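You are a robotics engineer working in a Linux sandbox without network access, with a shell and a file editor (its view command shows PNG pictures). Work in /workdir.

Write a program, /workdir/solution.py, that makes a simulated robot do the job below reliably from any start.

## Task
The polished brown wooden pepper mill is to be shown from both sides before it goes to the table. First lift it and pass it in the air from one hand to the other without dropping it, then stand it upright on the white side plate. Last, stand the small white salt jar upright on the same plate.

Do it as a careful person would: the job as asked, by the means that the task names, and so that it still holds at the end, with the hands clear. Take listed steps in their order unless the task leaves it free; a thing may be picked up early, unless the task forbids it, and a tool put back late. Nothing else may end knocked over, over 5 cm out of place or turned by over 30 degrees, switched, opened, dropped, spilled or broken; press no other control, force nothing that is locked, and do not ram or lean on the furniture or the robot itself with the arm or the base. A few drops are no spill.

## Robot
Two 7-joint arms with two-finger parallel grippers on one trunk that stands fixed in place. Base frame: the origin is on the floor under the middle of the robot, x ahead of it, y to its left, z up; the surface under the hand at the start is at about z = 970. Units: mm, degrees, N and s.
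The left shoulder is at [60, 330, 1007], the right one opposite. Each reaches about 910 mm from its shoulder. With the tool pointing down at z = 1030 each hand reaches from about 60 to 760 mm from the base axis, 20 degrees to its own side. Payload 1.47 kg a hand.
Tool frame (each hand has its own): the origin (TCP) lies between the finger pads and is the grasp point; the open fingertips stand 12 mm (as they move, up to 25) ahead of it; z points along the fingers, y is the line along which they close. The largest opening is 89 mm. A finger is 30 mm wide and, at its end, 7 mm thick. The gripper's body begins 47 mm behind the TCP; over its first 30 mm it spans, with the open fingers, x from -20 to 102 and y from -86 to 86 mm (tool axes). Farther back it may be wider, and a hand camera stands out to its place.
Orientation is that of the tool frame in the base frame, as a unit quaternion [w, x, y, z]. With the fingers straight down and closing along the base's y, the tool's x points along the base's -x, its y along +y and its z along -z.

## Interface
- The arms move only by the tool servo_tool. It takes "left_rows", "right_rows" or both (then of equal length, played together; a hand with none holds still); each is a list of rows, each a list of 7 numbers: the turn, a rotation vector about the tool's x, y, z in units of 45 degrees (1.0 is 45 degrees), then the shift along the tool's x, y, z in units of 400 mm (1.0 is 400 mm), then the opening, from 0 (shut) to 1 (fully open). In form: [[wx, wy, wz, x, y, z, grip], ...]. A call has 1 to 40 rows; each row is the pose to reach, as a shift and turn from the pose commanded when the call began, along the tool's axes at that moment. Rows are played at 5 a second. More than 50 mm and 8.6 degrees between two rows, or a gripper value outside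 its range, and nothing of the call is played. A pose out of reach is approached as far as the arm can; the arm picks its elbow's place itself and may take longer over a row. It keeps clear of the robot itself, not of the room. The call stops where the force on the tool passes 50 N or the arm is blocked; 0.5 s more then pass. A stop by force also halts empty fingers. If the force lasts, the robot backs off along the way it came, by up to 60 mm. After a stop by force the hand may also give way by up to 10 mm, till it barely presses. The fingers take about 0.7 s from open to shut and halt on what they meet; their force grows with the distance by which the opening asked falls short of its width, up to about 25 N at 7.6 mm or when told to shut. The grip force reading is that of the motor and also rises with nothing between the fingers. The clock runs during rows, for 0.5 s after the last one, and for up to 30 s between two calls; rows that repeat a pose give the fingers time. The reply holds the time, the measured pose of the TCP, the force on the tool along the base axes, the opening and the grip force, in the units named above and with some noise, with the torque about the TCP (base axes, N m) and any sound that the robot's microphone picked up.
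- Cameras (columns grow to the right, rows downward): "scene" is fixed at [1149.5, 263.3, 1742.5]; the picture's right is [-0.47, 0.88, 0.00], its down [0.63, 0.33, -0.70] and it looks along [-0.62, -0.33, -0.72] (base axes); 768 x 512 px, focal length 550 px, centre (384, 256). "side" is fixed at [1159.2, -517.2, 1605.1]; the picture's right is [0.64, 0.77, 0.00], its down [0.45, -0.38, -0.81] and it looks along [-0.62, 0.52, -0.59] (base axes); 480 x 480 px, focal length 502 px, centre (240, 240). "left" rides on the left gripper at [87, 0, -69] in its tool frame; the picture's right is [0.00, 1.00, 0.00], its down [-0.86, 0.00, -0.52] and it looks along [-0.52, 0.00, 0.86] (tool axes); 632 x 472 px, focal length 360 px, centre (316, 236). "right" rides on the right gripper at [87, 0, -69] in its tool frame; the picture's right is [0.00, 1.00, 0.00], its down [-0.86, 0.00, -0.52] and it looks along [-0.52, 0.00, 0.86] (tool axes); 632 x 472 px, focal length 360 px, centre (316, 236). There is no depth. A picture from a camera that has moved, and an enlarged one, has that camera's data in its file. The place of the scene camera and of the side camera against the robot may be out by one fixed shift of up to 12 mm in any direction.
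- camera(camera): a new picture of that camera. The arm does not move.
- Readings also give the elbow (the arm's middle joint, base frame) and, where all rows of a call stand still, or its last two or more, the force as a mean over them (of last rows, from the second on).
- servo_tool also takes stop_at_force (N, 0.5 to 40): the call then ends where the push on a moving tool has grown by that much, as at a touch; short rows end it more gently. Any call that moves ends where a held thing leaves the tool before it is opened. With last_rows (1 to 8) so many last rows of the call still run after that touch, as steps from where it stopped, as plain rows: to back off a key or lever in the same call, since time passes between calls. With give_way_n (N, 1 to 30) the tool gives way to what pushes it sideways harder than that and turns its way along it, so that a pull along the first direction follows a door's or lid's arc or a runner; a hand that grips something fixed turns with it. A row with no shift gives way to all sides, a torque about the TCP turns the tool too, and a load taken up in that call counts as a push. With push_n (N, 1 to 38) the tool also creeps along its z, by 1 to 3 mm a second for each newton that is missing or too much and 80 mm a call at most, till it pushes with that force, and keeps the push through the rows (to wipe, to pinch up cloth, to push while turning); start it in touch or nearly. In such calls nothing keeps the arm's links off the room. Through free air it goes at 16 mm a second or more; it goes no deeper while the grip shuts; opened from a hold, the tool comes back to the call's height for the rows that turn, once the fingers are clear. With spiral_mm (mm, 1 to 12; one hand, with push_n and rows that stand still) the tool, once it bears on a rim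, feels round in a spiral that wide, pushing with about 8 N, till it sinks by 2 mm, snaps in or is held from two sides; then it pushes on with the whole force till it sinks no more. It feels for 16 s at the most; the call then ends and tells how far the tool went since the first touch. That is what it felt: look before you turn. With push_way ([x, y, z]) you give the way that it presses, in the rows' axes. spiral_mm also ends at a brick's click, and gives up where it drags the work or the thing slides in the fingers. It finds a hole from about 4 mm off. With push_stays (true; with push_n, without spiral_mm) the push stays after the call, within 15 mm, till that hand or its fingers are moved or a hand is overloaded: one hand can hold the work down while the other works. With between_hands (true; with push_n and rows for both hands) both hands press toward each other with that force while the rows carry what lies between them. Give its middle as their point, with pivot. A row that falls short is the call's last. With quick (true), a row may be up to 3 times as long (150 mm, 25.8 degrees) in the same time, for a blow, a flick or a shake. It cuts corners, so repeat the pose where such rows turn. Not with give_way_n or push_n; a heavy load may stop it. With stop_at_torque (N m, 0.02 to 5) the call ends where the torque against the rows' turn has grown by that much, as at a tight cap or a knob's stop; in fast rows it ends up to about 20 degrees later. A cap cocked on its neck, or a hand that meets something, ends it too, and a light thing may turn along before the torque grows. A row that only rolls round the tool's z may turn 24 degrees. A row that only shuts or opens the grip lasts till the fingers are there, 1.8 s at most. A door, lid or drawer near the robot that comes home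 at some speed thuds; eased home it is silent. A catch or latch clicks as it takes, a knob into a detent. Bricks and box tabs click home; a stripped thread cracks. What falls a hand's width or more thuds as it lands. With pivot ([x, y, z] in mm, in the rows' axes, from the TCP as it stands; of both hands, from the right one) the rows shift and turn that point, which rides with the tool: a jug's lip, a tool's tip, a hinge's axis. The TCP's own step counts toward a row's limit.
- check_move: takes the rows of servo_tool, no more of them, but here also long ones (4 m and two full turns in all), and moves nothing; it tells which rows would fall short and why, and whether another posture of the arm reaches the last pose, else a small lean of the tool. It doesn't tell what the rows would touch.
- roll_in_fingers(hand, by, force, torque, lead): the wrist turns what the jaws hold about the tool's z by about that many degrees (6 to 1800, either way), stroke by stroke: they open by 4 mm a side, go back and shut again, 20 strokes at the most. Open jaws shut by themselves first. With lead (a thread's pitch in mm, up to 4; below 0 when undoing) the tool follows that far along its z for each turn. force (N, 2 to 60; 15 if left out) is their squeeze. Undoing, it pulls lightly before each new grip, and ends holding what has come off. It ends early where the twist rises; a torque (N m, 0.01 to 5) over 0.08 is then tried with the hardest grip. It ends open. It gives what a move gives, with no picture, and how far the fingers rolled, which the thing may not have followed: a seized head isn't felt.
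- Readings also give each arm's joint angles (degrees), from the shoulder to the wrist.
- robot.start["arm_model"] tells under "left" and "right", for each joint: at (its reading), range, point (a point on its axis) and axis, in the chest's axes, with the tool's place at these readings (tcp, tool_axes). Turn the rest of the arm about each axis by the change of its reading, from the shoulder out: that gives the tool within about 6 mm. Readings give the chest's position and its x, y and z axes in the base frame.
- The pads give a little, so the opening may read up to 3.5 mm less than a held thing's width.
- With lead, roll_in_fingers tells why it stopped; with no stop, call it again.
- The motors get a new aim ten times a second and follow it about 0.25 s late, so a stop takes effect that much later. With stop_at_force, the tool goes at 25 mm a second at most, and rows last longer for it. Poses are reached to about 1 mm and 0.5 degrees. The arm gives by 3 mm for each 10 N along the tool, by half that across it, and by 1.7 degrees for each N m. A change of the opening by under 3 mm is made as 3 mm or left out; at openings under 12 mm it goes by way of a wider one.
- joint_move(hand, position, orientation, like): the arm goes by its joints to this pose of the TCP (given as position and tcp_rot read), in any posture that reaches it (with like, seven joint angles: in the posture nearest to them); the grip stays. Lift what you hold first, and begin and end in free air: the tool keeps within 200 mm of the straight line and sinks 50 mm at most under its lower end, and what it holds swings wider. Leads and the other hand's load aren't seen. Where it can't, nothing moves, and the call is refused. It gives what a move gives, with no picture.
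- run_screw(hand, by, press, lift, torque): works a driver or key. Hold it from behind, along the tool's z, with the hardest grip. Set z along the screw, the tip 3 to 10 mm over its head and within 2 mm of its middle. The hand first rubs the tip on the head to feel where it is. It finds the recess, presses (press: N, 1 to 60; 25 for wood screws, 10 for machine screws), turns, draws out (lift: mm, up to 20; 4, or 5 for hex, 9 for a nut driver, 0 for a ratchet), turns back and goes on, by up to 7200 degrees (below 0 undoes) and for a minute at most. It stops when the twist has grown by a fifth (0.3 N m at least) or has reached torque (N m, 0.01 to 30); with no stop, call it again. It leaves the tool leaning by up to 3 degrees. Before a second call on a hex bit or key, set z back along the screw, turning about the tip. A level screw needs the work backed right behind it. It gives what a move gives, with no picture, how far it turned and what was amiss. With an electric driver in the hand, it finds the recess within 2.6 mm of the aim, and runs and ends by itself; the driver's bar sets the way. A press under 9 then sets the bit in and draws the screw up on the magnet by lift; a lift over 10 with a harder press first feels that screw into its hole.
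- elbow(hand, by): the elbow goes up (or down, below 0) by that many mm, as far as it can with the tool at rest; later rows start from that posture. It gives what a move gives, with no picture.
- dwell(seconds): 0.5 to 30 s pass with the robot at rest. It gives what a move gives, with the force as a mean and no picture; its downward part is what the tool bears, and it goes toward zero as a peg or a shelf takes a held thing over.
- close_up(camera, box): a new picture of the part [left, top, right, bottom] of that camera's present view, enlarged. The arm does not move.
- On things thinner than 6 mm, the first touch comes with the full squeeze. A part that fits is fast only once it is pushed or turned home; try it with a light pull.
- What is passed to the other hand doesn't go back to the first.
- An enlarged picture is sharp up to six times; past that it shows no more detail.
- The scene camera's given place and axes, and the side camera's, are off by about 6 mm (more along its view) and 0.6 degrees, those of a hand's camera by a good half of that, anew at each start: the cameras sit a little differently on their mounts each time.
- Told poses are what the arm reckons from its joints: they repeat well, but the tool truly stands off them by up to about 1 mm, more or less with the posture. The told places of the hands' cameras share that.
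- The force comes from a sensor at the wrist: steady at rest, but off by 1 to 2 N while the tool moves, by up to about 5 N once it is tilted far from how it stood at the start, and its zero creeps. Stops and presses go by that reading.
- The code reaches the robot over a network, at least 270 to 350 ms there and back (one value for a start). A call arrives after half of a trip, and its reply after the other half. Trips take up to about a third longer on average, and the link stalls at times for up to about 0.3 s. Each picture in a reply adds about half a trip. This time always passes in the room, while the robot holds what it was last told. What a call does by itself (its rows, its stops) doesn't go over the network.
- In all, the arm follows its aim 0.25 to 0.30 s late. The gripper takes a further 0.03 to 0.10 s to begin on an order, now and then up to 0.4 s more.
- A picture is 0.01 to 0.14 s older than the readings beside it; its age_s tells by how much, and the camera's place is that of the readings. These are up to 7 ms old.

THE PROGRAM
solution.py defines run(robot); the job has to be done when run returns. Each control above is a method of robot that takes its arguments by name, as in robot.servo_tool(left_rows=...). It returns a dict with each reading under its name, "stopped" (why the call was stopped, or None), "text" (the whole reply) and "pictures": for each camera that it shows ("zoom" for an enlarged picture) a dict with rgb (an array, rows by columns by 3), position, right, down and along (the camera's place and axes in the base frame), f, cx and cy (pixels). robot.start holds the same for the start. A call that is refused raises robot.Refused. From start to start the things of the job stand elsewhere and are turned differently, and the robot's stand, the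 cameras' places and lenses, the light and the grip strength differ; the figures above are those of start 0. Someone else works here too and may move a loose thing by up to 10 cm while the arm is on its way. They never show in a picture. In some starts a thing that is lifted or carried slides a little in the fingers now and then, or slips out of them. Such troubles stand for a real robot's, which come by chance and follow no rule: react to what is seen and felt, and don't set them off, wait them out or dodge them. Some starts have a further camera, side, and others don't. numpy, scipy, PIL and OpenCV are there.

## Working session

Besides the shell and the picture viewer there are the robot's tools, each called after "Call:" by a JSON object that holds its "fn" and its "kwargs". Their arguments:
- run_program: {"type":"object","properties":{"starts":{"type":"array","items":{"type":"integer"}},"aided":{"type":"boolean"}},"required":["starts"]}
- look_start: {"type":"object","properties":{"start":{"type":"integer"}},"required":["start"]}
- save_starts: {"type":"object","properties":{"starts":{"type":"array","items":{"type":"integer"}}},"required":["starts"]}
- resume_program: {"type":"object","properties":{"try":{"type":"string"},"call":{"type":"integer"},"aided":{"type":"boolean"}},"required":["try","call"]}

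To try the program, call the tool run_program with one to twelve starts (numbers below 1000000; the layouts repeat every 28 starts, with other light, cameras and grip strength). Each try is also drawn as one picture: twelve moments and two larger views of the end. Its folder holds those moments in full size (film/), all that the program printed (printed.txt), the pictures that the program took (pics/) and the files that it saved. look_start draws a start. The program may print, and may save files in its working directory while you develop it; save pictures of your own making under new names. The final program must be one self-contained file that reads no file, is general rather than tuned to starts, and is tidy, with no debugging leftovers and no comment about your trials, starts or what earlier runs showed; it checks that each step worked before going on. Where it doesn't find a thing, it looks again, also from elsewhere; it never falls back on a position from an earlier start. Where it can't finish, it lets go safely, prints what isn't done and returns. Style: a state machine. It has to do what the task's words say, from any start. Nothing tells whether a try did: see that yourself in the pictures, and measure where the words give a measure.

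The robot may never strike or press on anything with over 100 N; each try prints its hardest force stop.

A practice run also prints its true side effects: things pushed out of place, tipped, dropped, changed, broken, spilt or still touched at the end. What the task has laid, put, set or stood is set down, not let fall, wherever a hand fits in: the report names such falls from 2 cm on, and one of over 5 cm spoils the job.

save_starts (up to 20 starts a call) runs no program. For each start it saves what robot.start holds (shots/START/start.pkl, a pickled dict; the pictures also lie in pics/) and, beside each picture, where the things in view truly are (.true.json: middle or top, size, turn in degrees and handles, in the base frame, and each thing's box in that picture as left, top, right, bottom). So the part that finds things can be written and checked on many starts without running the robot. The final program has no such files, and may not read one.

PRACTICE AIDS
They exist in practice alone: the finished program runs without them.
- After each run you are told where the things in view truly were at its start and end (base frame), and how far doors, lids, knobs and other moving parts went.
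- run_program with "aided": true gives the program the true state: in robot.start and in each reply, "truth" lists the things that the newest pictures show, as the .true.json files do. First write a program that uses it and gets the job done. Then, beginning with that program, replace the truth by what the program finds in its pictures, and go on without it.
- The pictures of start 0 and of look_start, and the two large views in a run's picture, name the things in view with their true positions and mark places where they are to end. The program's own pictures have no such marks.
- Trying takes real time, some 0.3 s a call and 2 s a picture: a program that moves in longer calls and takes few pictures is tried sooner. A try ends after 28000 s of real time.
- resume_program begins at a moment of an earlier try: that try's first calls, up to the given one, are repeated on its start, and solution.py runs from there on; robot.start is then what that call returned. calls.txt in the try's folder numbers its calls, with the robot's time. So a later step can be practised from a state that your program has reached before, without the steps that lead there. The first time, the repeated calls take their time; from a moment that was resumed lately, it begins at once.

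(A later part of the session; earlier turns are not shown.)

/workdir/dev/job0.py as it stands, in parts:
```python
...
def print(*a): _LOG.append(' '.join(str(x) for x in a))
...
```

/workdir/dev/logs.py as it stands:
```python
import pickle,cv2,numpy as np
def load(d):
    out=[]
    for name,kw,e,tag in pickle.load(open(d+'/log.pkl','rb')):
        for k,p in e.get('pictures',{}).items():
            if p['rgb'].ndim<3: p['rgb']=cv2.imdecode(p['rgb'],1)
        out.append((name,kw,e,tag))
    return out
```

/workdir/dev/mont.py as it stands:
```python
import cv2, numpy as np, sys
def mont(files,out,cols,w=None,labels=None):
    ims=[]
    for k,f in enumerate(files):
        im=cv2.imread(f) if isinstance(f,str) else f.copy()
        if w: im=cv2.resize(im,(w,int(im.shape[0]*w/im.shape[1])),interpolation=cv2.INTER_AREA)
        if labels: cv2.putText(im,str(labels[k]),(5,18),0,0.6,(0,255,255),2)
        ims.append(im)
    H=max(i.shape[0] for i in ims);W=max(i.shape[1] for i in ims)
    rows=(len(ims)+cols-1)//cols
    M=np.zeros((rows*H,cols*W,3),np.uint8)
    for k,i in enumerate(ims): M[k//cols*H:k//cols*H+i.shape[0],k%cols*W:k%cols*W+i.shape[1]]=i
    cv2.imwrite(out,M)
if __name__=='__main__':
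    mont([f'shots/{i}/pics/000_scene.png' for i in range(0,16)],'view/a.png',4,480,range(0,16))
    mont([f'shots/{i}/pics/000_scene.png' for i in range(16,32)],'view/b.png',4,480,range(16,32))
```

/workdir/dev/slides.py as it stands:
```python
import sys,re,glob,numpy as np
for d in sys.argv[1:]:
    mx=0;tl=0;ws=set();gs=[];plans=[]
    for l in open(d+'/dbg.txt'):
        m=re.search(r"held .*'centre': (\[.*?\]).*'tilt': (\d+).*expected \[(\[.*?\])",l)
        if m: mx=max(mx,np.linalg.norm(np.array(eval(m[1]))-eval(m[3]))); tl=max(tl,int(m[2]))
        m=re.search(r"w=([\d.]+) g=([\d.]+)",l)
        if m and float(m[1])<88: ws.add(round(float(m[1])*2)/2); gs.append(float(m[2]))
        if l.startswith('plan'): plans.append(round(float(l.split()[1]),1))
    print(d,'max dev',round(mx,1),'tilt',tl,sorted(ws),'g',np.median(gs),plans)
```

Call:
{"fn": "run_program", "kwargs": {"starts": [13,14,15,16,17,18,19,20,21,22,23,24], "aided": true}}

```text
start 13: the program ran to its end; ended at 115 s after 71 calls; force stops 0; side effects: none; picture: runs/008_start13/film.png
truly, at the start (base frame, mm): pepper mill middle [371.0, -61.0, 1060.0], turned 35.0 degrees; side plate middle [618.0, 113.0, 980.0], turned 117.0 degrees; salt jar middle [339.0, 72.0, 1013.0], turned -49.0 degrees; lid middle [339.0, 72.0, 1051.0], turned -49.0 degrees; lid middle [535.0, -271.0, 1064.0], turned -45.0 degrees; spice jar middle [535.0, -271.0, 1020.0], turned -45.0 degrees
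truly, at the end (base frame, mm): pepper mill middle [646.0, 136.0, 1066.0], turned 5.0 degrees; side plate middle [618.0, 113.0, 980.0], turned 117.0 degrees; salt jar middle [590.0, 90.0, 1019.0], turned -95.0 degrees; lid middle [535.0, -271.0, 1064.0], turned -45.0 degrees; spice jar middle [535.0, -271.0, 1020.0], turned -45.0 degrees
[]

start 14: the program ran to its end; ended at 117 s after 71 calls; force stops 0; side effects: none; picture: runs/008_start14/film.png
truly, at the start (base frame, mm): pepper mill middle [299.0, -63.0, 1060.0], turned 171.0 degrees; side plate middle [714.0, 40.0, 980.0], turned 42.0 degrees; salt jar middle [523.0, 281.0, 1013.0], turned 61.0 degrees; lid middle [504.0, -108.0, 1064.0], turned -45.0 degrees; spice jar middle [504.0, -108.0, 1020.0], turned -45.0 degrees; lid middle [523.0, 281.0, 1051.0], turned 61.0 degrees
truly, at the end (base frame, mm): pepper mill middle [748.0, 25.0, 1066.0], turned -141.0 degrees; side plate middle [714.0, 40.0, 980.0], turned 42.0 degrees; salt jar middle [681.0, 55.0, 1019.0], turned 58.0 degrees; lid middle [504.0, -108.0, 1064.0], turned -45.0 degrees; spice jar middle [504.0, -108.0, 1020.0], turned -45.0 degrees
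truly, parts that move: island drawer slides from 0 (shut) to 410 (open) mm: 0 at the start, 0 to 0 on the way, 0 at the end
[]

start 15: the program ran to its end; ended at 120 s after 72 calls; force stops 0; side effects: none; picture: runs/008_start15/film.png
truly, at the start (base frame, mm): pepper mill middle [385.0, -167.0, 1060.0], turned -33.0 degrees; side plate middle [512.0, 89.0, 980.0], turned -42.0 degrees; salt jar middle [510.0, 336.0, 1013.0], turned -6.0 degrees; lid middle [560.0, -93.0, 1064.0], turned -45.0 degrees; spice jar middle [560.0, -93.0, 1020.0], turned -45.0 degrees; lid middle [510.0, 336.0, 1051.0], turned -6.0 degrees
truly, at the end (base frame, mm): pepper mill middle [543.0, 72.0, 1066.0], turned -114.0 degrees; side plate middle [512.0, 89.0, 980.0], turned -42.0 degrees; salt jar middle [480.0, 107.0, 1019.0], turned -18.0 degrees; lid middle [480.0, 107.0, 1058.0], turned -18.0 degrees; lid middle [560.0, -93.0, 1064.0], turned -45.0 degrees
truly, parts that move: island drawer slides from 0 (shut) to 410 (open) mm: 0 at the start, 0 to 0 on the way, 0 at the end
[]

start 16: the program ran to its end; ended at 114 s after 71 calls; force stops 0; side effects: none; picture: runs/008_start16/film.png
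truly, at the start (base frame, mm): pepper mill middle [489.0, 214.0, 1060.0], turned 132.0 degrees; side plate middle [595.0, 101.0, 980.0], turned -137.0 degrees; salt jar middle [315.0, 72.0, 1013.0], turned -55.0 degrees; lid middle [315.0, 72.0, 1051.0], turned -55.0 degrees; lid middle [702.0, -104.0, 1064.0], turned -45.0 degrees; spice jar middle [702.0, -104.0, 1020.0], turned -45.0 degrees
truly, at the end (base frame, mm): pepper mill middle [624.0, 125.0, 1066.0], turned 66.0 degrees; side plate middle [595.0, 101.0, 980.0], turned -137.0 degrees; salt jar middle [568.0, 76.0, 1019.0], turned -119.0 degrees
[]

start 17: the program ran to its end; ended at 116 s after 71 calls; force stops 0; side effects: none; picture: runs/008_start17/film.png
truly, at the start (base frame, mm): pepper mill middle [490.0, 127.0, 1060.0], turned 46.0 degrees; side plate middle [771.0, 66.0, 980.0], turned 34.0 degrees; salt jar middle [361.0, -184.0, 1013.0], turned -8.0 degrees; lid middle [361.0, -184.0, 1051.0], turned -8.0 degrees; lid middle [591.0, -195.0, 1064.0], turned -45.0 degrees; spice jar middle [591.0, -195.0, 1020.0], turned -45.0 degrees
truly, at the end (base frame, mm): pepper mill middle [806.0, 51.0, 1066.0], turned 98.0 degrees; side plate middle [771.0, 66.0, 980.0], turned 34.0 degrees; salt jar middle [737.0, 81.0, 1019.0], turned 61.0 degrees; lid middle [591.0, -195.0, 1064.0], turned -45.0 degrees
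truly, parts that move: island drawer slides from 0 (shut) to 410 (open) mm: 0 at the start, 0 to 0 on the way, 0 at the end
[]

start 18: the program ran to its end; ended at 120 s after 71 calls; force stops 0; side effects: none; picture: runs/008_start18/film.png
truly, at the start (base frame, mm): pepper mill middle [545.0, 69.0, 1060.0], turned 90.0 degrees; side plate middle [785.0, -154.0, 980.0], turned -96.0 degrees; salt jar middle [540.0, 242.0, 1013.0], turned -145.0 degrees; lid middle [540.0, 242.0, 1051.0], turned -145.0 degrees; lid middle [595.0, -170.0, 1064.0], turned -90.0 degrees; spice jar middle [595.0, -170.0, 1020.0], turned -90.0 degrees
truly, at the end (base frame, mm): pepper mill middle [822.0, -146.0, 1066.0], turned 12.0 degrees; side plate middle [785.0, -154.0, 980.0], turned -96.0 degrees; salt jar middle [749.0, -161.0, 1019.0], turned -151.0 degrees; lid middle [595.0, -170.0, 1064.0], turned -90.0 degrees
[]

start 19: the program ran to its end; ended at 116 s after 71 calls; force stops 0; side effects: none; picture: runs/008_start19/film.png
truly, at the start (base frame, mm): pepper mill middle [383.0, -155.0, 1060.0], turned -135.0 degrees; side plate middle [726.0, 116.0, 980.0], turned 26.0 degrees; salt jar middle [470.0, -40.0, 1013.0], turned 60.0 degrees; lid middle [470.0, -40.0, 1051.0], turned 60.0 degrees; lid middle [504.0, -107.0, 1064.0], turned -45.0 degrees; spice jar middle [504.0, -107.0, 1020.0], turned -45.0 degrees
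truly, at the end (base frame, mm): pepper mill middle [761.0, 104.0, 1066.0], turned -46.0 degrees; side plate middle [726.0, 116.0, 980.0], turned 26.0 degrees; salt jar middle [692.0, 128.0, 1019.0], turned 99.0 degrees; lid middle [504.0, -107.0, 1064.0], turned -45.0 degrees; spice jar middle [504.0, -107.0, 1020.0], turned -45.0 degrees
truly, parts that move: island drawer slides from 0 (shut) to 410 (open) mm: 0 at the start, 0 to 0 on the way, 0 at the end
[]

start 20: the program ran to its end; ended at 112 s after 71 calls; force stops 0; side effects: none; picture: runs/008_start20/film.png
truly, at the start (base frame, mm): pepper mill middle [463.0, 114.0, 1060.0], turned 147.0 degrees; side plate middle [723.0, -7.0, 980.0], turned -137.0 degrees; salt jar middle [622.0, 160.0, 1013.0], turned 38.0 degrees; lid middle [622.0, 160.0, 1051.0], turned 38.0 degrees; lid middle [615.0, -219.0, 1064.0], turned -45.0 degrees; spice jar middle [615.0, -219.0, 1020.0], turned -45.0 degrees
truly, at the end (base frame, mm): pepper mill middle [756.0, 10.0, 1066.0], turned 66.0 degrees; side plate middle [723.0, -7.0, 980.0], turned -137.0 degrees; salt jar middle [690.0, -23.0, 1019.0], turned 8.0 degrees; lid middle [615.0, -219.0, 1064.0], turned -45.0 degrees
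[]

start 21: the program ran to its end; ended at 122 s after 72 calls; force stops 0; side effects: none; picture: runs/008_start21/film.png
truly, at the start (base frame, mm): pepper mill middle [611.0, 92.0, 1060.0], turned -50.0 degrees; side plate middle [742.0, -38.0, 980.0], turned 133.0 degrees; salt jar middle [377.0, 178.0, 1013.0], turned 97.0 degrees; lid middle [377.0, 178.0, 1051.0], turned 97.0 degrees; lid middle [570.0, -103.0, 1064.0], turned -45.0 degrees; spice jar middle [570.0, -103.0, 1020.0], turned -45.0 degrees
truly, at the end (base frame, mm): pepper mill middle [775.0, -25.0, 1066.0], turned 19.0 degrees; side plate middle [742.0, -38.0, 980.0], turned 133.0 degrees; salt jar middle [715.0, -63.0, 1019.0], turned 32.0 degrees; lid middle [570.0, -103.0, 1064.0], turned -45.0 degrees
truly, parts that move: island drawer slides from 0 (shut) to 410 (open) mm: 0 at the start, 0 to 0 on the way, 0 at the end
[]

start 22: the program ran to its end; ended at 124 s after 72 calls; force stops 0; side effects: none; picture: runs/008_start22/film.png
truly, at the start (base frame, mm): pepper mill middle [548.0, 186.0, 1060.0], turned 137.0 degrees; side plate middle [831.0, -46.0, 980.0], turned -54.0 degrees; salt jar middle [556.0, -6.0, 1013.0], turned 139.0 degrees; lid middle [556.0, -6.0, 1051.0], turned 139.0 degrees; lid middle [672.0, -134.0, 1064.0], turned -45.0 degrees; spice jar middle [672.0, -134.0, 1020.0], turned -45.0 degrees
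truly, at the end (base frame, mm): pepper mill middle [837.0, -9.0, 1066.0], turned -159.0 degrees; side plate middle [831.0, -46.0, 980.0], turned -54.0 degrees; salt jar middle [814.0, -79.0, 1019.0], turned 96.0 degrees
[]

start 23: the program ran to its end; ended at 118 s after 71 calls; force stops 0; side effects: none; picture: runs/008_start23/film.png
truly, at the start (base frame, mm): pepper mill middle [359.0, -125.0, 1060.0], turned 132.0 degrees; side plate middle [701.0, -1.0, 980.0], turned -120.0 degrees; salt jar middle [464.0, -83.0, 1013.0], turned 95.0 degrees; lid middle [464.0, -83.0, 1051.0], turned 95.0 degrees; lid middle [561.0, -95.0, 1064.0], turned -45.0 degrees; spice jar middle [561.0, -95.0, 1020.0], turned -45.0 degrees
truly, at the end (base frame, mm): pepper mill middle [735.0, -18.0, 1066.0], turned -154.0 degrees; side plate middle [701.0, -1.0, 980.0], turned -120.0 degrees; salt jar middle [669.0, 16.0, 1019.0], turned 113.0 degrees; lid middle [561.0, -95.0, 1064.0], turned -45.0 degrees
[]

start 24: the program ran to its end; ended at 122 s after 72 calls; force stops 0; side effects: none; picture: runs/008_start24/film.png
truly, at the start (base frame, mm): pepper mill middle [511.0, 5.0, 1060.0], turned -104.0 degrees; side plate middle [710.0, 146.0, 980.0], turned 130.0 degrees; salt jar middle [525.0, 200.0, 1013.0], turned -52.0 degrees; lid middle [525.0, 200.0, 1051.0], turned -52.0 degrees
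truly, at the end (base frame, mm): pepper mill middle [747.0, 136.0, 1066.0], turned 178.0 degrees; side plate middle [710.0, 146.0, 980.0], turned 129.0 degrees; salt jar middle [674.0, 155.0, 1019.0], turned -22.0 degrees
[]
```

Call:
{"fn": "run_program", "kwargs": {"starts": [25,26,27,100,201,302,1403,5004,60005,700006,812345,999001], "aided": true}}

```text
start 25: the program ran to its end; ended at 120 s after 72 calls; force stops 0; side effects: none; picture: runs/009_start25/film.png
truly, at the start (base frame, mm): pepper mill middle [372.0, -123.0, 1060.0], turned 84.0 degrees; side plate middle [602.0, 132.0, 980.0], turned -59.0 degrees; salt jar middle [337.0, -34.0, 1013.0], turned -102.0 degrees; lid middle [337.0, -34.0, 1051.0], turned -102.0 degrees; lid middle [523.0, -127.0, 1064.0], turned -45.0 degrees; spice jar middle [523.0, -127.0, 1020.0], turned -45.0 degrees
truly, at the end (base frame, mm): pepper mill middle [630.0, 154.0, 1066.0], turned 151.0 degrees; side plate middle [602.0, 132.0, 980.0], turned -59.0 degrees; salt jar middle [574.0, 110.0, 1019.0], turned -154.0 degrees; lid middle [523.0, -127.0, 1064.0], turned -45.0 degrees; lid middle [574.0, 110.0, 1058.0], turned -154.0 degrees; spice jar middle [523.0, -127.0, 1020.0], turned -45.0 degrees
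[]

start 26: the program ran to its end; ended at 120 s after 71 calls; force stops 0; side effects: none; picture: runs/009_start26/film.png
truly, at the start (base frame, mm): pepper mill middle [586.0, 2.0, 1060.0], turned 126.0 degrees; side plate middle [467.0, 191.0, 980.0], turned -29.0 degrees; salt jar middle [583.0, -97.0, 1013.0], turned 128.0 degrees; lid middle [583.0, -97.0, 1051.0], turned 128.0 degrees
truly, at the end (base frame, mm): pepper mill middle [490.0, 220.0, 1066.0], turned 90.0 degrees; side plate middle [467.0, 191.0, 980.0], turned -29.0 degrees; salt jar middle [444.0, 163.0, 1019.0], turned 141.0 degrees; lid middle [444.0, 163.0, 1058.0], turned 141.0 degrees
truly, parts that move: island drawer slides from 0 (shut) to 410 (open) mm: 0 at the start, 0 to 0 on the way, 0 at the end
[]

start 27: the program ran to its end; ended at 124 s after 72 calls; force stops 0; side effects: none; picture: runs/009_start27/film.png
truly, at the start (base frame, mm): pepper mill middle [325.0, -64.0, 1060.0], turned -127.0 degrees; side plate middle [709.0, 125.0, 980.0], turned 153.0 degrees; salt jar middle [501.0, 237.0, 1013.0], turned 8.0 degrees; lid middle [526.0, -130.0, 1064.0], turned -45.0 degrees; spice jar middle [526.0, -130.0, 1020.0], turned -45.0 degrees; lid middle [501.0, 237.0, 1051.0], turned 8.0 degrees
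truly, at the end (base frame, mm): pepper mill middle [739.0, 145.0, 1066.0], turned -99.0 degrees; side plate middle [709.0, 125.0, 980.0], turned 153.0 degrees; salt jar middle [679.0, 104.0, 1019.0], turned -23.0 degrees; lid middle [526.0, -130.0, 1064.0], turned -45.0 degrees; spice jar middle [526.0, -130.0, 1020.0], turned -45.0 degrees
truly, parts that move: island drawer slides from 0 (shut) to 410 (open) mm: 0 at the start, 0 to 0 on the way, 0 at the end
[]

start 100: the program ran to its end; ended at 116 s after 71 calls; force stops 0; side effects: none; picture: runs/009_start100/film.png
truly, at the start (base frame, mm): pepper mill middle [489.0, 214.0, 1060.0], turned 132.0 degrees; side plate middle [595.0, 101.0, 980.0], turned -137.0 degrees; salt jar middle [315.0, 72.0, 1013.0], turned -55.0 degrees; lid middle [315.0, 72.0, 1051.0], turned -55.0 degrees; lid middle [702.0, -104.0, 1064.0], turned -45.0 degrees; spice jar middle [702.0, -104.0, 1020.0], turned -45.0 degrees
truly, at the end (base frame, mm): pepper mill middle [624.0, 125.0, 1066.0], turned 65.0 degrees; side plate middle [595.0, 101.0, 980.0], turned -137.0 degrees; salt jar middle [567.0, 77.0, 1019.0], turned -119.0 degrees
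[]

start 201: the program ran to its end; ended at 118 s after 72 calls; force stops 0; side effects: none; picture: runs/009_start201/film.png
truly, at the start (base frame, mm): pepper mill middle [341.0, -89.0, 1060.0], turned 47.0 degrees; side plate middle [620.0, 205.0, 980.0], turned 101.0 degrees; salt jar middle [379.0, 14.0, 1013.0], turned 127.0 degrees; lid middle [379.0, 14.0, 1051.0], turned 127.0 degrees; lid middle [556.0, -89.0, 1064.0], turned -45.0 degrees; spice jar middle [556.0, -89.0, 1020.0], turned -45.0 degrees
truly, at the end (base frame, mm): pepper mill middle [646.0, 230.0, 1066.0], turned 99.0 degrees; side plate middle [620.0, 205.0, 980.0], turned 101.0 degrees; salt jar middle [593.0, 180.0, 1019.0], turned 79.0 degrees; lid middle [593.0, 180.0, 1058.0], turned 79.0 degrees; lid middle [556.0, -89.0, 1064.0], turned -45.0 degrees
[]

start 302: the program ran to its end; ended at 123 s after 71 calls; force stops 0; side effects: none; picture: runs/009_start302/film.png
truly, at the start (base frame, mm): pepper mill middle [548.0, 186.0, 1060.0], turned 137.0 degrees; side plate middle [831.0, -46.0, 980.0], turned -54.0 degrees; salt jar middle [556.0, -6.0, 1013.0], turned 139.0 degrees; lid middle [556.0, -6.0, 1051.0], turned 139.0 degrees; lid middle [672.0, -134.0, 1064.0], turned -45.0 degrees
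truly, at the end (base frame, mm): pepper mill middle [861.0, -68.0, 1066.0], turned 39.0 degrees; side plate middle [831.0, -46.0, 980.0], turned -54.0 degrees; salt jar middle [797.0, -36.0, 1019.0], turned 80.0 degrees
[]

start 1403: the program ran to its end; ended at 123 s after 71 calls; force stops 0; side effects: none; picture: runs/009_start1403/film.png
truly, at the start (base frame, mm): pepper mill middle [377.0, 171.0, 1060.0], turned 67.0 degrees; side plate middle [803.0, 41.0, 980.0], turned 4.0 degrees; salt jar middle [404.0, 4.0, 1013.0], turned -148.0 degrees; lid middle [404.0, 4.0, 1051.0], turned -148.0 degrees; lid middle [658.0, -148.0, 1064.0], turned -45.0 degrees; spice jar middle [658.0, -148.0, 1020.0], turned -45.0 degrees
truly, at the end (base frame, mm): pepper mill middle [838.0, 26.0, 1066.0], turned 123.0 degrees; side plate middle [803.0, 41.0, 980.0], turned 4.0 degrees; salt jar middle [769.0, 55.0, 1019.0], turned -96.0 degrees
[]

start 5004: the program ran to its end; ended at 123 s after 71 calls; force stops 0; side effects: none; picture: runs/009_start5004/film.png
truly, at the start (base frame, mm): pepper mill middle [463.0, 114.0, 1060.0], turned 147.0 degrees; side plate middle [723.0, -7.0, 980.0], turned -137.0 degrees; salt jar middle [622.0, 160.0, 1013.0], turned 38.0 degrees; lid middle [615.0, -219.0, 1064.0], turned -45.0 degrees; spice jar middle [615.0, -219.0, 1020.0], turned -45.0 degrees; lid middle [622.0, 160.0, 1051.0], turned 38.0 degrees
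truly, at the end (base frame, mm): pepper mill middle [756.0, 10.0, 1066.0], turned 67.0 degrees; side plate middle [723.0, -7.0, 980.0], turned -137.0 degrees; salt jar middle [690.0, -24.0, 1019.0], turned 23.0 degrees; lid middle [615.0, -219.0, 1064.0], turned -45.0 degrees
[]

start 60005: the program ran to its end; ended at 122 s after 72 calls; force stops 0; side effects: none; picture: runs/009_start60005/film.png
truly, at the start (base frame, mm): pepper mill middle [255.0, -74.0, 1060.0], turned 133.0 degrees; side plate middle [534.0, 80.0, 980.0], turned 127.0 degrees; salt jar middle [368.0, -114.0, 1013.0], turned -123.0 degrees; lid middle [368.0, -114.0, 1051.0], turned -123.0 degrees; lid middle [554.0, -323.0, 1064.0], turned -45.0 degrees; spice jar middle [554.0, -323.0, 1020.0], turned -45.0 degrees
truly, at the end (base frame, mm): pepper mill middle [567.0, 62.0, 1066.0], turned 73.0 degrees; side plate middle [534.0, 80.0, 980.0], turned 127.0 degrees; salt jar middle [502.0, 97.0, 1019.0], turned -81.0 degrees; lid middle [554.0, -323.0, 1064.0], turned -45.0 degrees; spice jar middle [554.0, -323.0, 1020.0], turned -45.0 degrees; lid middle [502.0, 97.0, 1058.0], turned -81.0 degrees
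[]

start 700006: the program ran to its end; ended at 119 s after 71 calls; force stops 0; side effects: none; picture: runs/009_start700006/film.png
truly, at the start (base frame, mm): pepper mill middle [455.0, -146.0, 1060.0], turned -122.0 degrees; side plate middle [728.0, 210.0, 980.0], turned -45.0 degrees; salt jar middle [474.0, 241.0, 1013.0], turned 60.0 degrees; lid middle [474.0, 241.0, 1051.0], turned 60.0 degrees; lid middle [559.0, -92.0, 1064.0], turned -45.0 degrees; spice jar middle [559.0, -92.0, 1020.0], turned -45.0 degrees
truly, at the end (base frame, mm): pepper mill middle [765.0, 202.0, 1066.0], turned -68.0 degrees; side plate middle [728.0, 210.0, 980.0], turned -45.0 degrees; salt jar middle [692.0, 217.0, 1019.0], turned 107.0 degrees; lid middle [559.0, -92.0, 1064.0], turned -45.0 degrees
[]

start 812345: the program ran to its end; ended at 113 s after 71 calls; force stops 0; side effects: none; picture: runs/009_start812345/film.png
truly, at the start (base frame, mm): pepper mill middle [458.0, -218.0, 1060.0], turned -17.0 degrees; side plate middle [617.0, -22.0, 980.0], turned -69.0 degrees; salt jar middle [314.0, -89.0, 1013.0], turned -146.0 degrees; lid middle [314.0, -89.0, 1051.0], turned -146.0 degrees; lid middle [567.0, -239.0, 1064.0], turned -45.0 degrees; spice jar middle [567.0, -239.0, 1020.0], turned -45.0 degrees
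truly, at the end (base frame, mm): pepper mill middle [649.0, -43.0, 1066.0], turned 55.0 degrees; side plate middle [617.0, -22.0, 980.0], turned -69.0 degrees; salt jar middle [587.0, -1.0, 1019.0], turned -60.0 degrees; lid middle [567.0, -239.0, 1064.0], turned -45.0 degrees; spice jar middle [567.0, -239.0, 1020.0], turned -45.0 degrees
[]

start 999001: the program ran to its end; ended at 124 s after 71 calls; force stops 0; side effects: none; picture: runs/009_start999001/film.png
truly, at the start (base frame, mm): pepper mill middle [490.0, 127.0, 1060.0], turned 46.0 degrees; side plate middle [771.0, 66.0, 980.0], turned 34.0 degrees; salt jar middle [361.0, -184.0, 1013.0], turned -8.0 degrees; lid middle [361.0, -184.0, 1051.0], turned -8.0 degrees; lid middle [591.0, -195.0, 1064.0], turned -45.0 degrees; spice jar middle [591.0, -195.0, 1020.0], turned -45.0 degrees
truly, at the end (base frame, mm): pepper mill middle [806.0, 53.0, 1066.0], turned 114.0 degrees; side plate middle [771.0, 66.0, 980.0], turned 34.0 degrees; salt jar middle [736.0, 79.0, 1019.0], turned 61.0 degrees; lid middle [591.0, -195.0, 1064.0], turned -45.0 degrees
[]
```

```bash
cd /workdir && python dev/slides.py runs/008_* runs/009_* && du -sh runs && df -h . | tail -1
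```

```text
runs/008_start13 max dev 3.2 tilt 0 [46.5, 47.5, 49.5, 50.0] g 22.8 [1.1, 0.9, 3.5, 1.8, 1.4, 4.3]
runs/008_start14 max dev 2.0 tilt 1 [47.0, 49.5] g 27.7 [1.1, 1.2, 3.5, 2.0, 1.5, 3.9]
runs/008_start15 max dev 2.0 tilt 1 [47.0, 50.0] g 27.7 [1.2, 1.9, 3.3, 2.4, 1.1, 4.6]
runs/008_start16 max dev 2.4 tilt 1 [47.5, 50.0] g 27.3 [0.9, 1.7, 3.3, 1.6, 1.4, 4.0]
runs/008_start17 max dev 2.0 tilt 0 [47.5, 50.0] g 27.6 [1.4, 1.1, 3.4, 1.9, 1.6, 4.2]
runs/008_start18 max dev 2.8 tilt 1 [46.5, 47.5, 50.0] g 21.9 [1.0, 1.4, 4.0, 2.4, 2.0, 5.0]
runs/008_start19 max dev 2.4 tilt 1 [47.0, 47.5, 49.5] g 27.8 [1.0, 2.1, 3.5, 2.3, 1.4, 4.1]
runs/008_start20 max dev 2.4 tilt 1 [47.0, 49.0] g 26.8 [1.0, 1.7, 3.1, 1.7, 1.4, 4.4]
runs/008_start21 max dev 2.0 tilt 1 [47.0, 47.5, 50.0] g 27.9 [1.2, 1.3, 3.4, 1.8, 1.4, 5.5]
runs/008_start22 max dev 2.4 tilt 1 [47.5, 49.5] g 27.8 [1.4, 2.3, 5.0, 3.8, 1.2, 8.9]
runs/008_start23 max dev 2.4 tilt 1 [47.0, 50.0] g 27.6 [1.0, 2.1, 3.4, 2.1, 1.4, 3.7]
runs/008_start24 max dev 2.0 tilt 0 [47.5, 49.5, 50.0] g 27.8 [1.0, 1.5, 3.4, 2.1, 1.0, 3.7]
runs/009_start100 max dev 2.2 tilt 0 [47.0, 50.0] g 24.7 [0.9, 1.7, 3.4, 1.6, 1.5, 3.9]
runs/009_start1403 max dev 2.0 tilt 1 [46.5, 47.5, 49.5, 50.0] g 27.1 [1.3, 1.2, 4.2, 2.4, 1.7, 4.6]
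runs/009_start201 max dev 2.2 tilt 0 [47.0, 47.5, 50.0] g 27.9 [1.0, 1.4, 3.4, 1.8, 1.1, 4.4]
runs/009_start25 max dev 2.2 tilt 0 [46.5, 47.0, 50.0] g 21.8 [1.0, 1.3, 3.8, 1.9, 1.2, 4.6]
runs/009_start26 max dev 2.8 tilt 1 [47.0, 47.5, 49.5] g 27.8 [1.1, 1.3, 3.4, 1.5, 1.3, 4.2]
runs/009_start27 max dev 2.0 tilt 1 [47.5, 50.0] g 24.9 [1.0, 1.1, 3.9, 2.2, 1.4, 4.7]
runs/009_start302 max dev 2.2 tilt 1 [46.0, 47.0, 47.5, 49.5] g 27.7 [0.9, 2.1, 3.3, 4.5, 1.5, 7.0]
runs/009_start5004 max dev 3.3 tilt 1 [47.0, 47.5, 49.5] g 27.8 [0.9, 1.7, 3.5, 1.9, 1.5, 4.5]
runs/009_start60005 max dev 3.2 tilt 0 [46.5, 47.5, 50.0] g 27.9 [1.1, 1.8, 4.0, 2.3, 1.1, 4.1]
runs/009_start700006 max dev 2.2 tilt 1 [47.0, 47.5, 49.5] g 27.7 [1.0, 1.4, 3.5, 2.0, 1.5, 3.9]
runs/009_start812345 max dev 2.2 tilt 1 [47.0, 47.5, 49.5] g 27.8 [0.9, 1.5, 3.0, 1.5, 1.5, 3.9]
runs/009_start999001 max dev 2.4 tilt 1 [47.0, 49.5] g 27.7 [1.4, 1.1, 3.3, 1.9, 1.5, 4.2]
1.6G	runs
/dev/vda        252G  3.2G   79G   4% /
```

```bash
cd /workdir && python - <<'E'
import sys; sys.path.insert(0,'dev')
from mont import mont
mont([f'shots/{i}/pics/000_scene.png' for i in range(0,12)],'view/a.png',3,640,range(0,12))
E
```

```text
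(no output)
```

View /workdir/view/a.png

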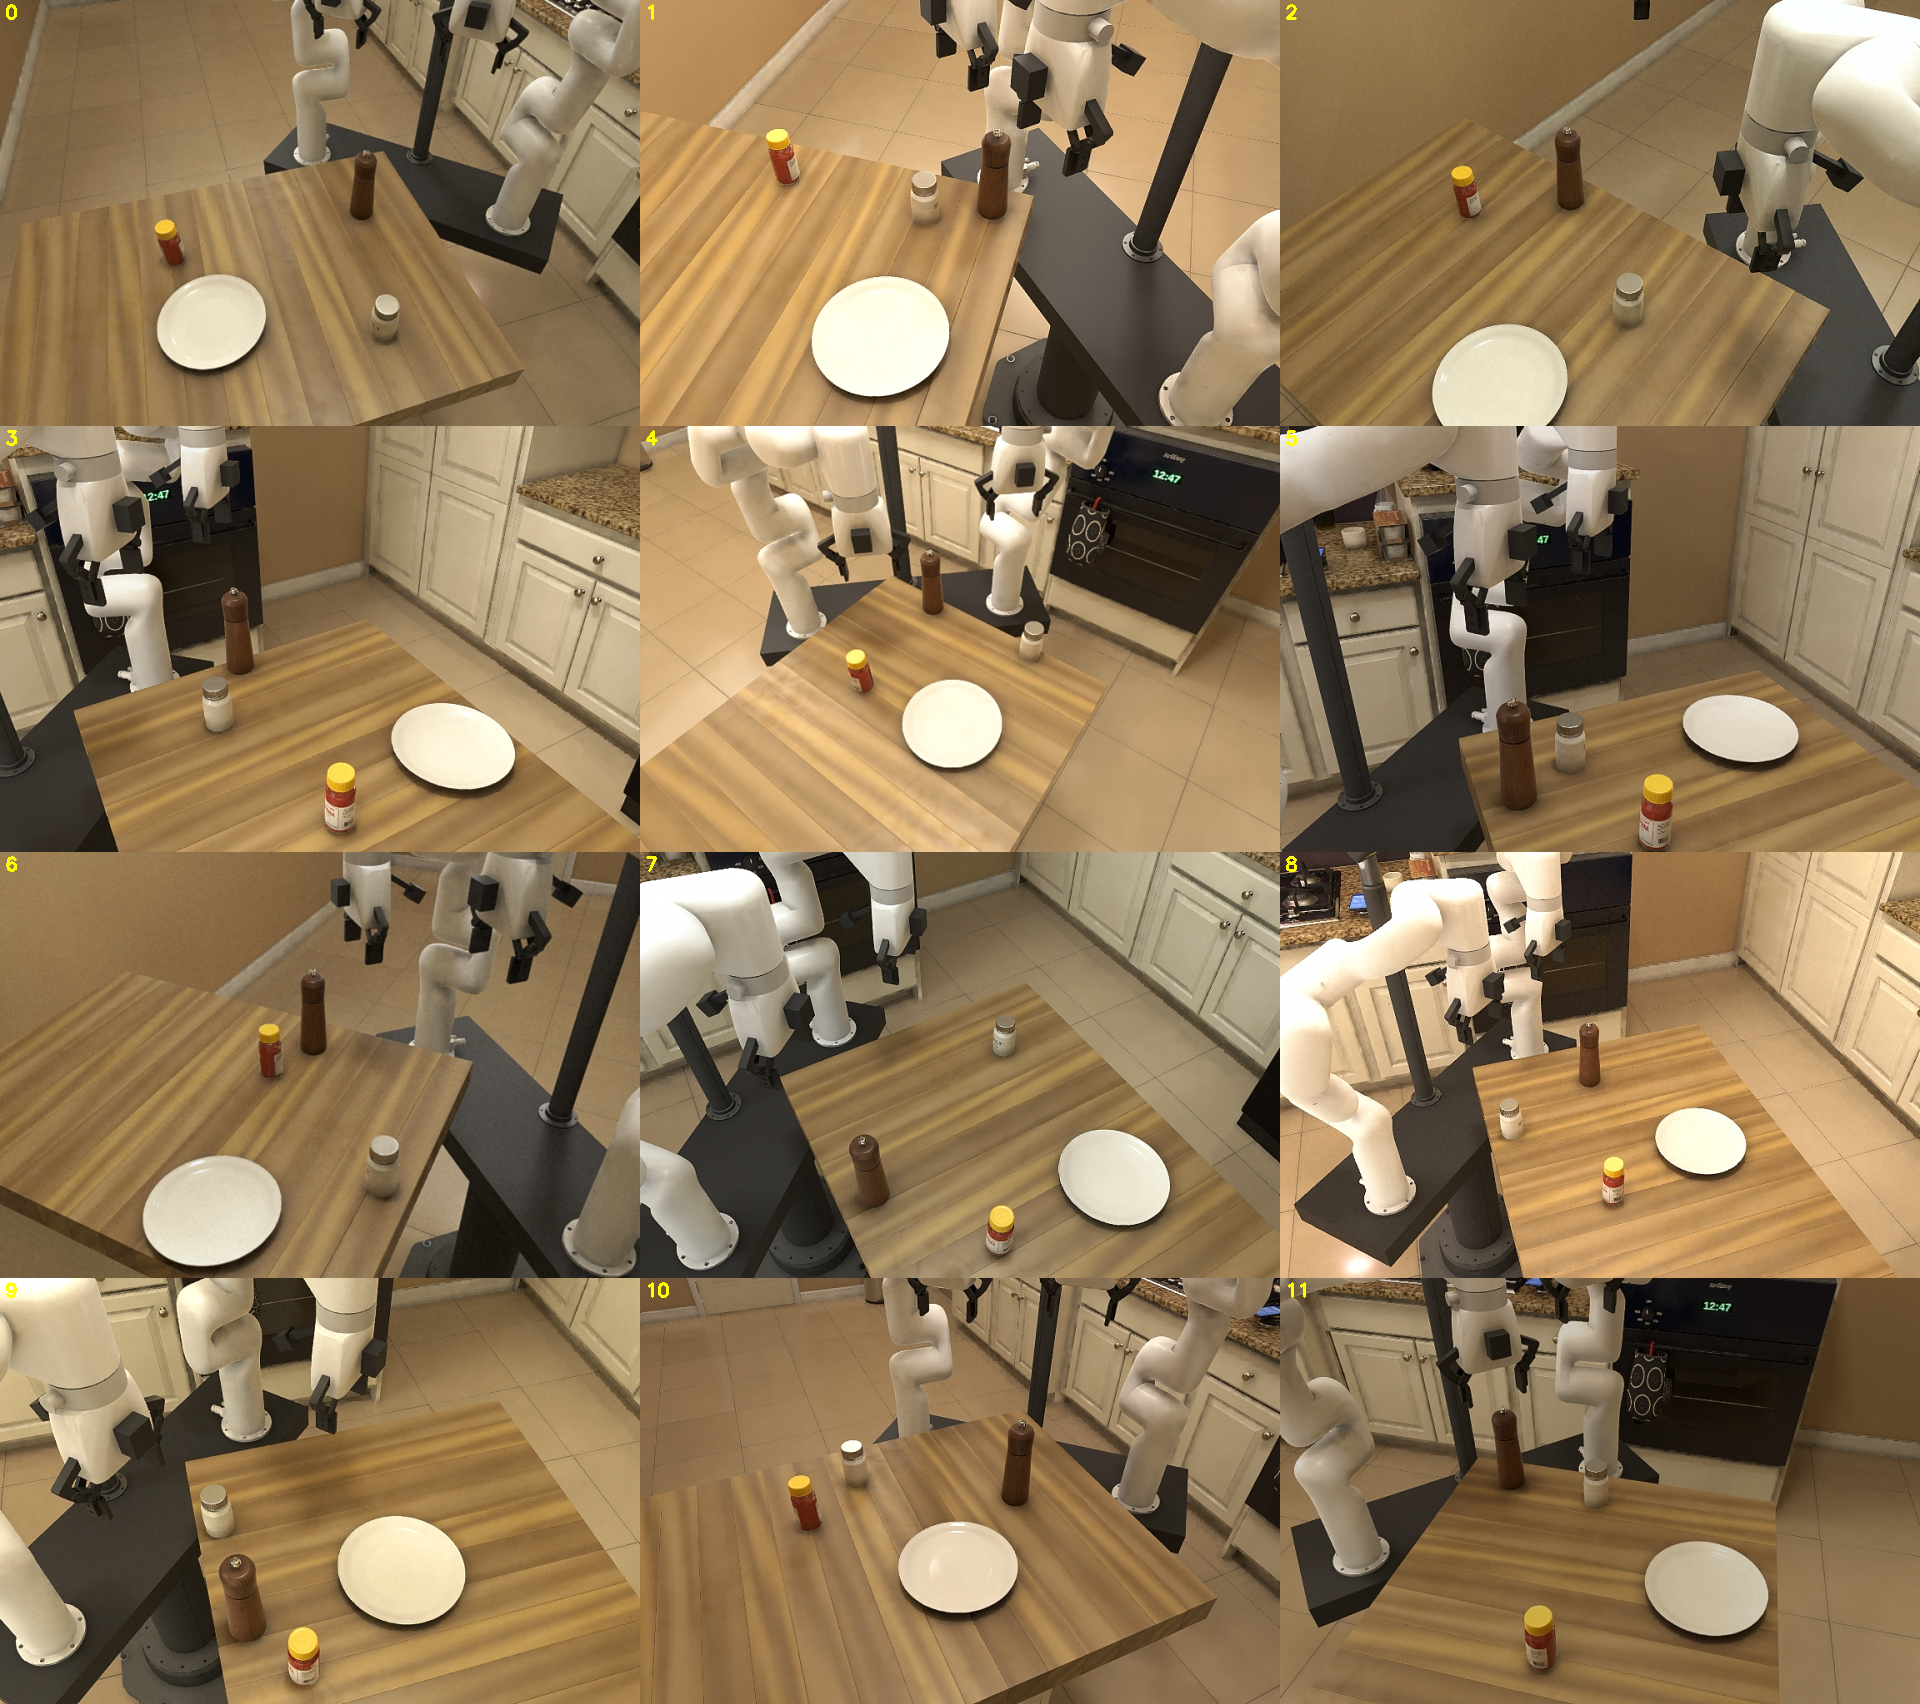

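```bash
cd /workdir && cat > dev/colstat.py <<'E'
import sys,glob,pickle; sys.path.insert(0,'dev')
import numpy as np, cv2
from logs import load
exec(open('src/a_head.py').read()); exec(open('src/c_arm.py').read())
def proj(p,P):
    d=P-np.array(p['position']); z=d@np.array(p['along'])
    return np.stack([p['cx']+p['f']*(d@np.array(p['right']))/z,p['cy']+p['f']*(d@np.array(p['down']))/z],-1),z
for d in sorted(glob.glob('runs/007_*'))[:3]:
    print(d)
    L=load(d)
    for n,(name,kw,e,tag) in enumerate(L):
        for k,p in e['pictures'].items():
            g=np.stack(np.meshgrid(np.arange(400,851,10),np.arange(-250,251,10),[970.]),-1).reshape(-1,3)
            uv,z=proj(p,g); H,W=p['rgb'].shape[:2]
            ok=(z>0)&(uv[:,0]>0)&(uv[:,0]<W-1)&(uv[:,1]>0)&(uv[:,1]<H-1)
            c=p['rgb'][uv[ok,1].astype(int),uv[ok,0].astype(int)].astype(float)
            w=(c[:,0]>1.2*c[:,1])&(c[:,1]>1.3*c[:,2])
            print(n,name,tag,k,ok.sum(),np.median(c,0) if ok.sum() else None, np.median(c[w],0) if w.sum() else None, p['rgb'].mean().round(), p.get('age_s'))
    break
print(L[5][2].keys()); print([ (k,type(v)) for k,v in L[1][2]['pictures']['scene'].items()])
for name,kw,e,tag in L[:12]: print(name,list(e['pictures']))
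print(L[6][2]['text'])
E
python dev/colstat.py
```

```text
runs/007_start1
0 start  scene 1903 [201. 157.  99.] [197. 153.  96.] 138.0 0.081
0 start  right 2342 [177. 138.  83.] [177. 138.  82.] 133.0 0.029
0 start  left 2346 [163. 126.  76.] [161. 124.  74.] 115.0 0.02
0 start  side 2346 [177. 143.  97.] [174. 140.  95.] 129.0 0.041
1 camera  scene 1903 [201. 157.  99.] [197. 153.  96.] 138.0 0.045
4 camera rest left 2346 [185. 144.  89.] [181. 141.  86.] 111.0 0.047
5 camera rest right 2346 [177.  140.5  86. ] [171. 135.  82.] 120.0 0.04
6 camera rest scene 1903 [202. 158. 100.] [197. 153.  96.] 143.0 0.06
8 camera pick pepper mill left 386 [165.  128.   78.5] [174. 136.  85.] 115.0 0.032
9 camera pick pepper mill scene 1903 [200. 156.  99.] [195. 152.  96.] 148.0 0.054
11 camera pick pepper mill left 279 [169. 131.  80.] [175.5 136.   83. ] 110.0 0.042
13 camera pick pepper mill left 71 [180. 139.  85.] [185. 143.  87.] 116.0 0.043
16 camera pick pepper mill left 285 [177. 138.  87.] [182. 142.  90.] 129.0 0.045
18 camera present left 967 [170. 133.  83.] [177. 138.  85.] 130.0 0.045
19 camera present scene 1903 [184. 142.  89.] [179. 137.  85.] 141.0 0.057
21 camera take right 2226 [165. 128.  76.] [162. 125.  75.] 107.0 0.033
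23 camera take right 1825 [99. 69. 47.] [102.  70.  46.] 84.0 0.028
24 camera take scene 1903 [180. 139.  87.] [175. 134.  83.] 141.0 0.038
30 camera take left 1440 [164. 127.  81.] [165. 130.  83.] 129.0 0.021
31 camera take right 1825 [114.  76.  53.] [114.  75.  51.] 105.0 0.021
34 camera place pepper mill right 874 [102.   79.   59.5] [108.  86.  60.] 93.0 0.019
35 camera place pepper mill scene 1903 [189. 147.  94.] [185. 144.  90.] 143.0 0.035
36 camera place pepper mill left 2346 [158. 122.  75.] [154. 118.  73.] 104.0 0.022
39 camera place pepper mill right 795 [124. 104.  73.] [108.  77.  53.] 111.0 0.02
42 camera place pepper mill right 1152 [174.5 138.5  84. ] [169. 131.  79.] 125.0 0.033
44 camera place pepper mill right 1200 [178. 142.  88.] [175.  136.5  83.5] 123.0 0.047
46 camera place pepper mill scene 1903 [199. 155.  98.] [195. 152.  95.] 142.0 0.079
48 camera pick salt jar left 871 [175. 138.  86.] [176. 139.  86.] 122.0 0.047
49 camera pick salt jar scene 1903 [197. 154.  97.] [194. 151.  95.] 145.0 0.096
51 camera pick salt jar left 502 [184. 145.  90.] [187.  146.5  91. ] 131.0 0.038
53 camera pick salt jar left 255 [161. 124.  76.] [164. 127.  78.] 123.0 0.046
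56 camera pick salt jar left 579 [161. 126.  79.] [163. 127.  80.] 124.0 0.021
58 camera place salt jar left 1983 [176. 138.  86.] [173. 135.  83.] 132.0 0.018
59 camera place salt jar scene 1903 [197. 153.  96.] [193. 150.  93.] 148.0 0.057
60 camera place salt jar right 2346 [194. 154.  95.] [189. 149.  91.] 132.0 0.022
63 camera place salt jar left 804 [174. 137.  85.] [167. 128.  78.] 147.0 0.022
66 camera place salt jar left 1204 [177.  138.   86.5] [171. 133.  82.] 138.0 0.029
68 camera place salt jar left 2079 [191. 151.  96.] [188. 147.  93.] 138.0 0.043
70 camera place salt jar scene 1903 [199. 155.  99.] [196. 152.  96.] 141.0 0.095
71 camera place salt jar left 2346 [161. 126.  77.] [159. 123.  75.] 98.0 0.038
72 camera place salt jar right 2346 [177. 141.  87.] [174. 138.  83.] 121.0 0.041
dict_keys(['stopped', 'text', 'time_s', 'left_position', 'left_tcp_rot', 'left_force', 'left_moment', 'left_grip_width', 'left_grasp_force', 'left_joint angles', 'left_elbow', 'right_position', 'right_tcp_rot', 'right_force', 'right_moment', 'right_grip_width', 'right_grasp_force', 'right_joint angles', 'right_elbow', 'chest position', 'chest axes', 'truth', 'pictures', 'arm_model', 'taken', "left joints allow a turn about the tool's z of", "right joints allow a turn about the tool's z of"])
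[('position', <class 'numpy.ndarray'>), ('right', <class 'numpy.ndarray'>), ('down', <class 'numpy.ndarray'>), ('along', <class 'numpy.ndarray'>), ('f', <class 'float'>), ('cx', <class 'float'>), ('cy', <class 'float'>), ('age_s', <class 'float'>), ('rgb', <class 'numpy.ndarray'>)]
start ['scene', 'right', 'left', 'side']
camera ['scene']
servo_tool []
servo_tool []
camera ['left']
camera ['right']
camera ['scene']
servo_tool []
camera ['left']
camera ['scene']
servo_tool []
camera ['left']
taken
```

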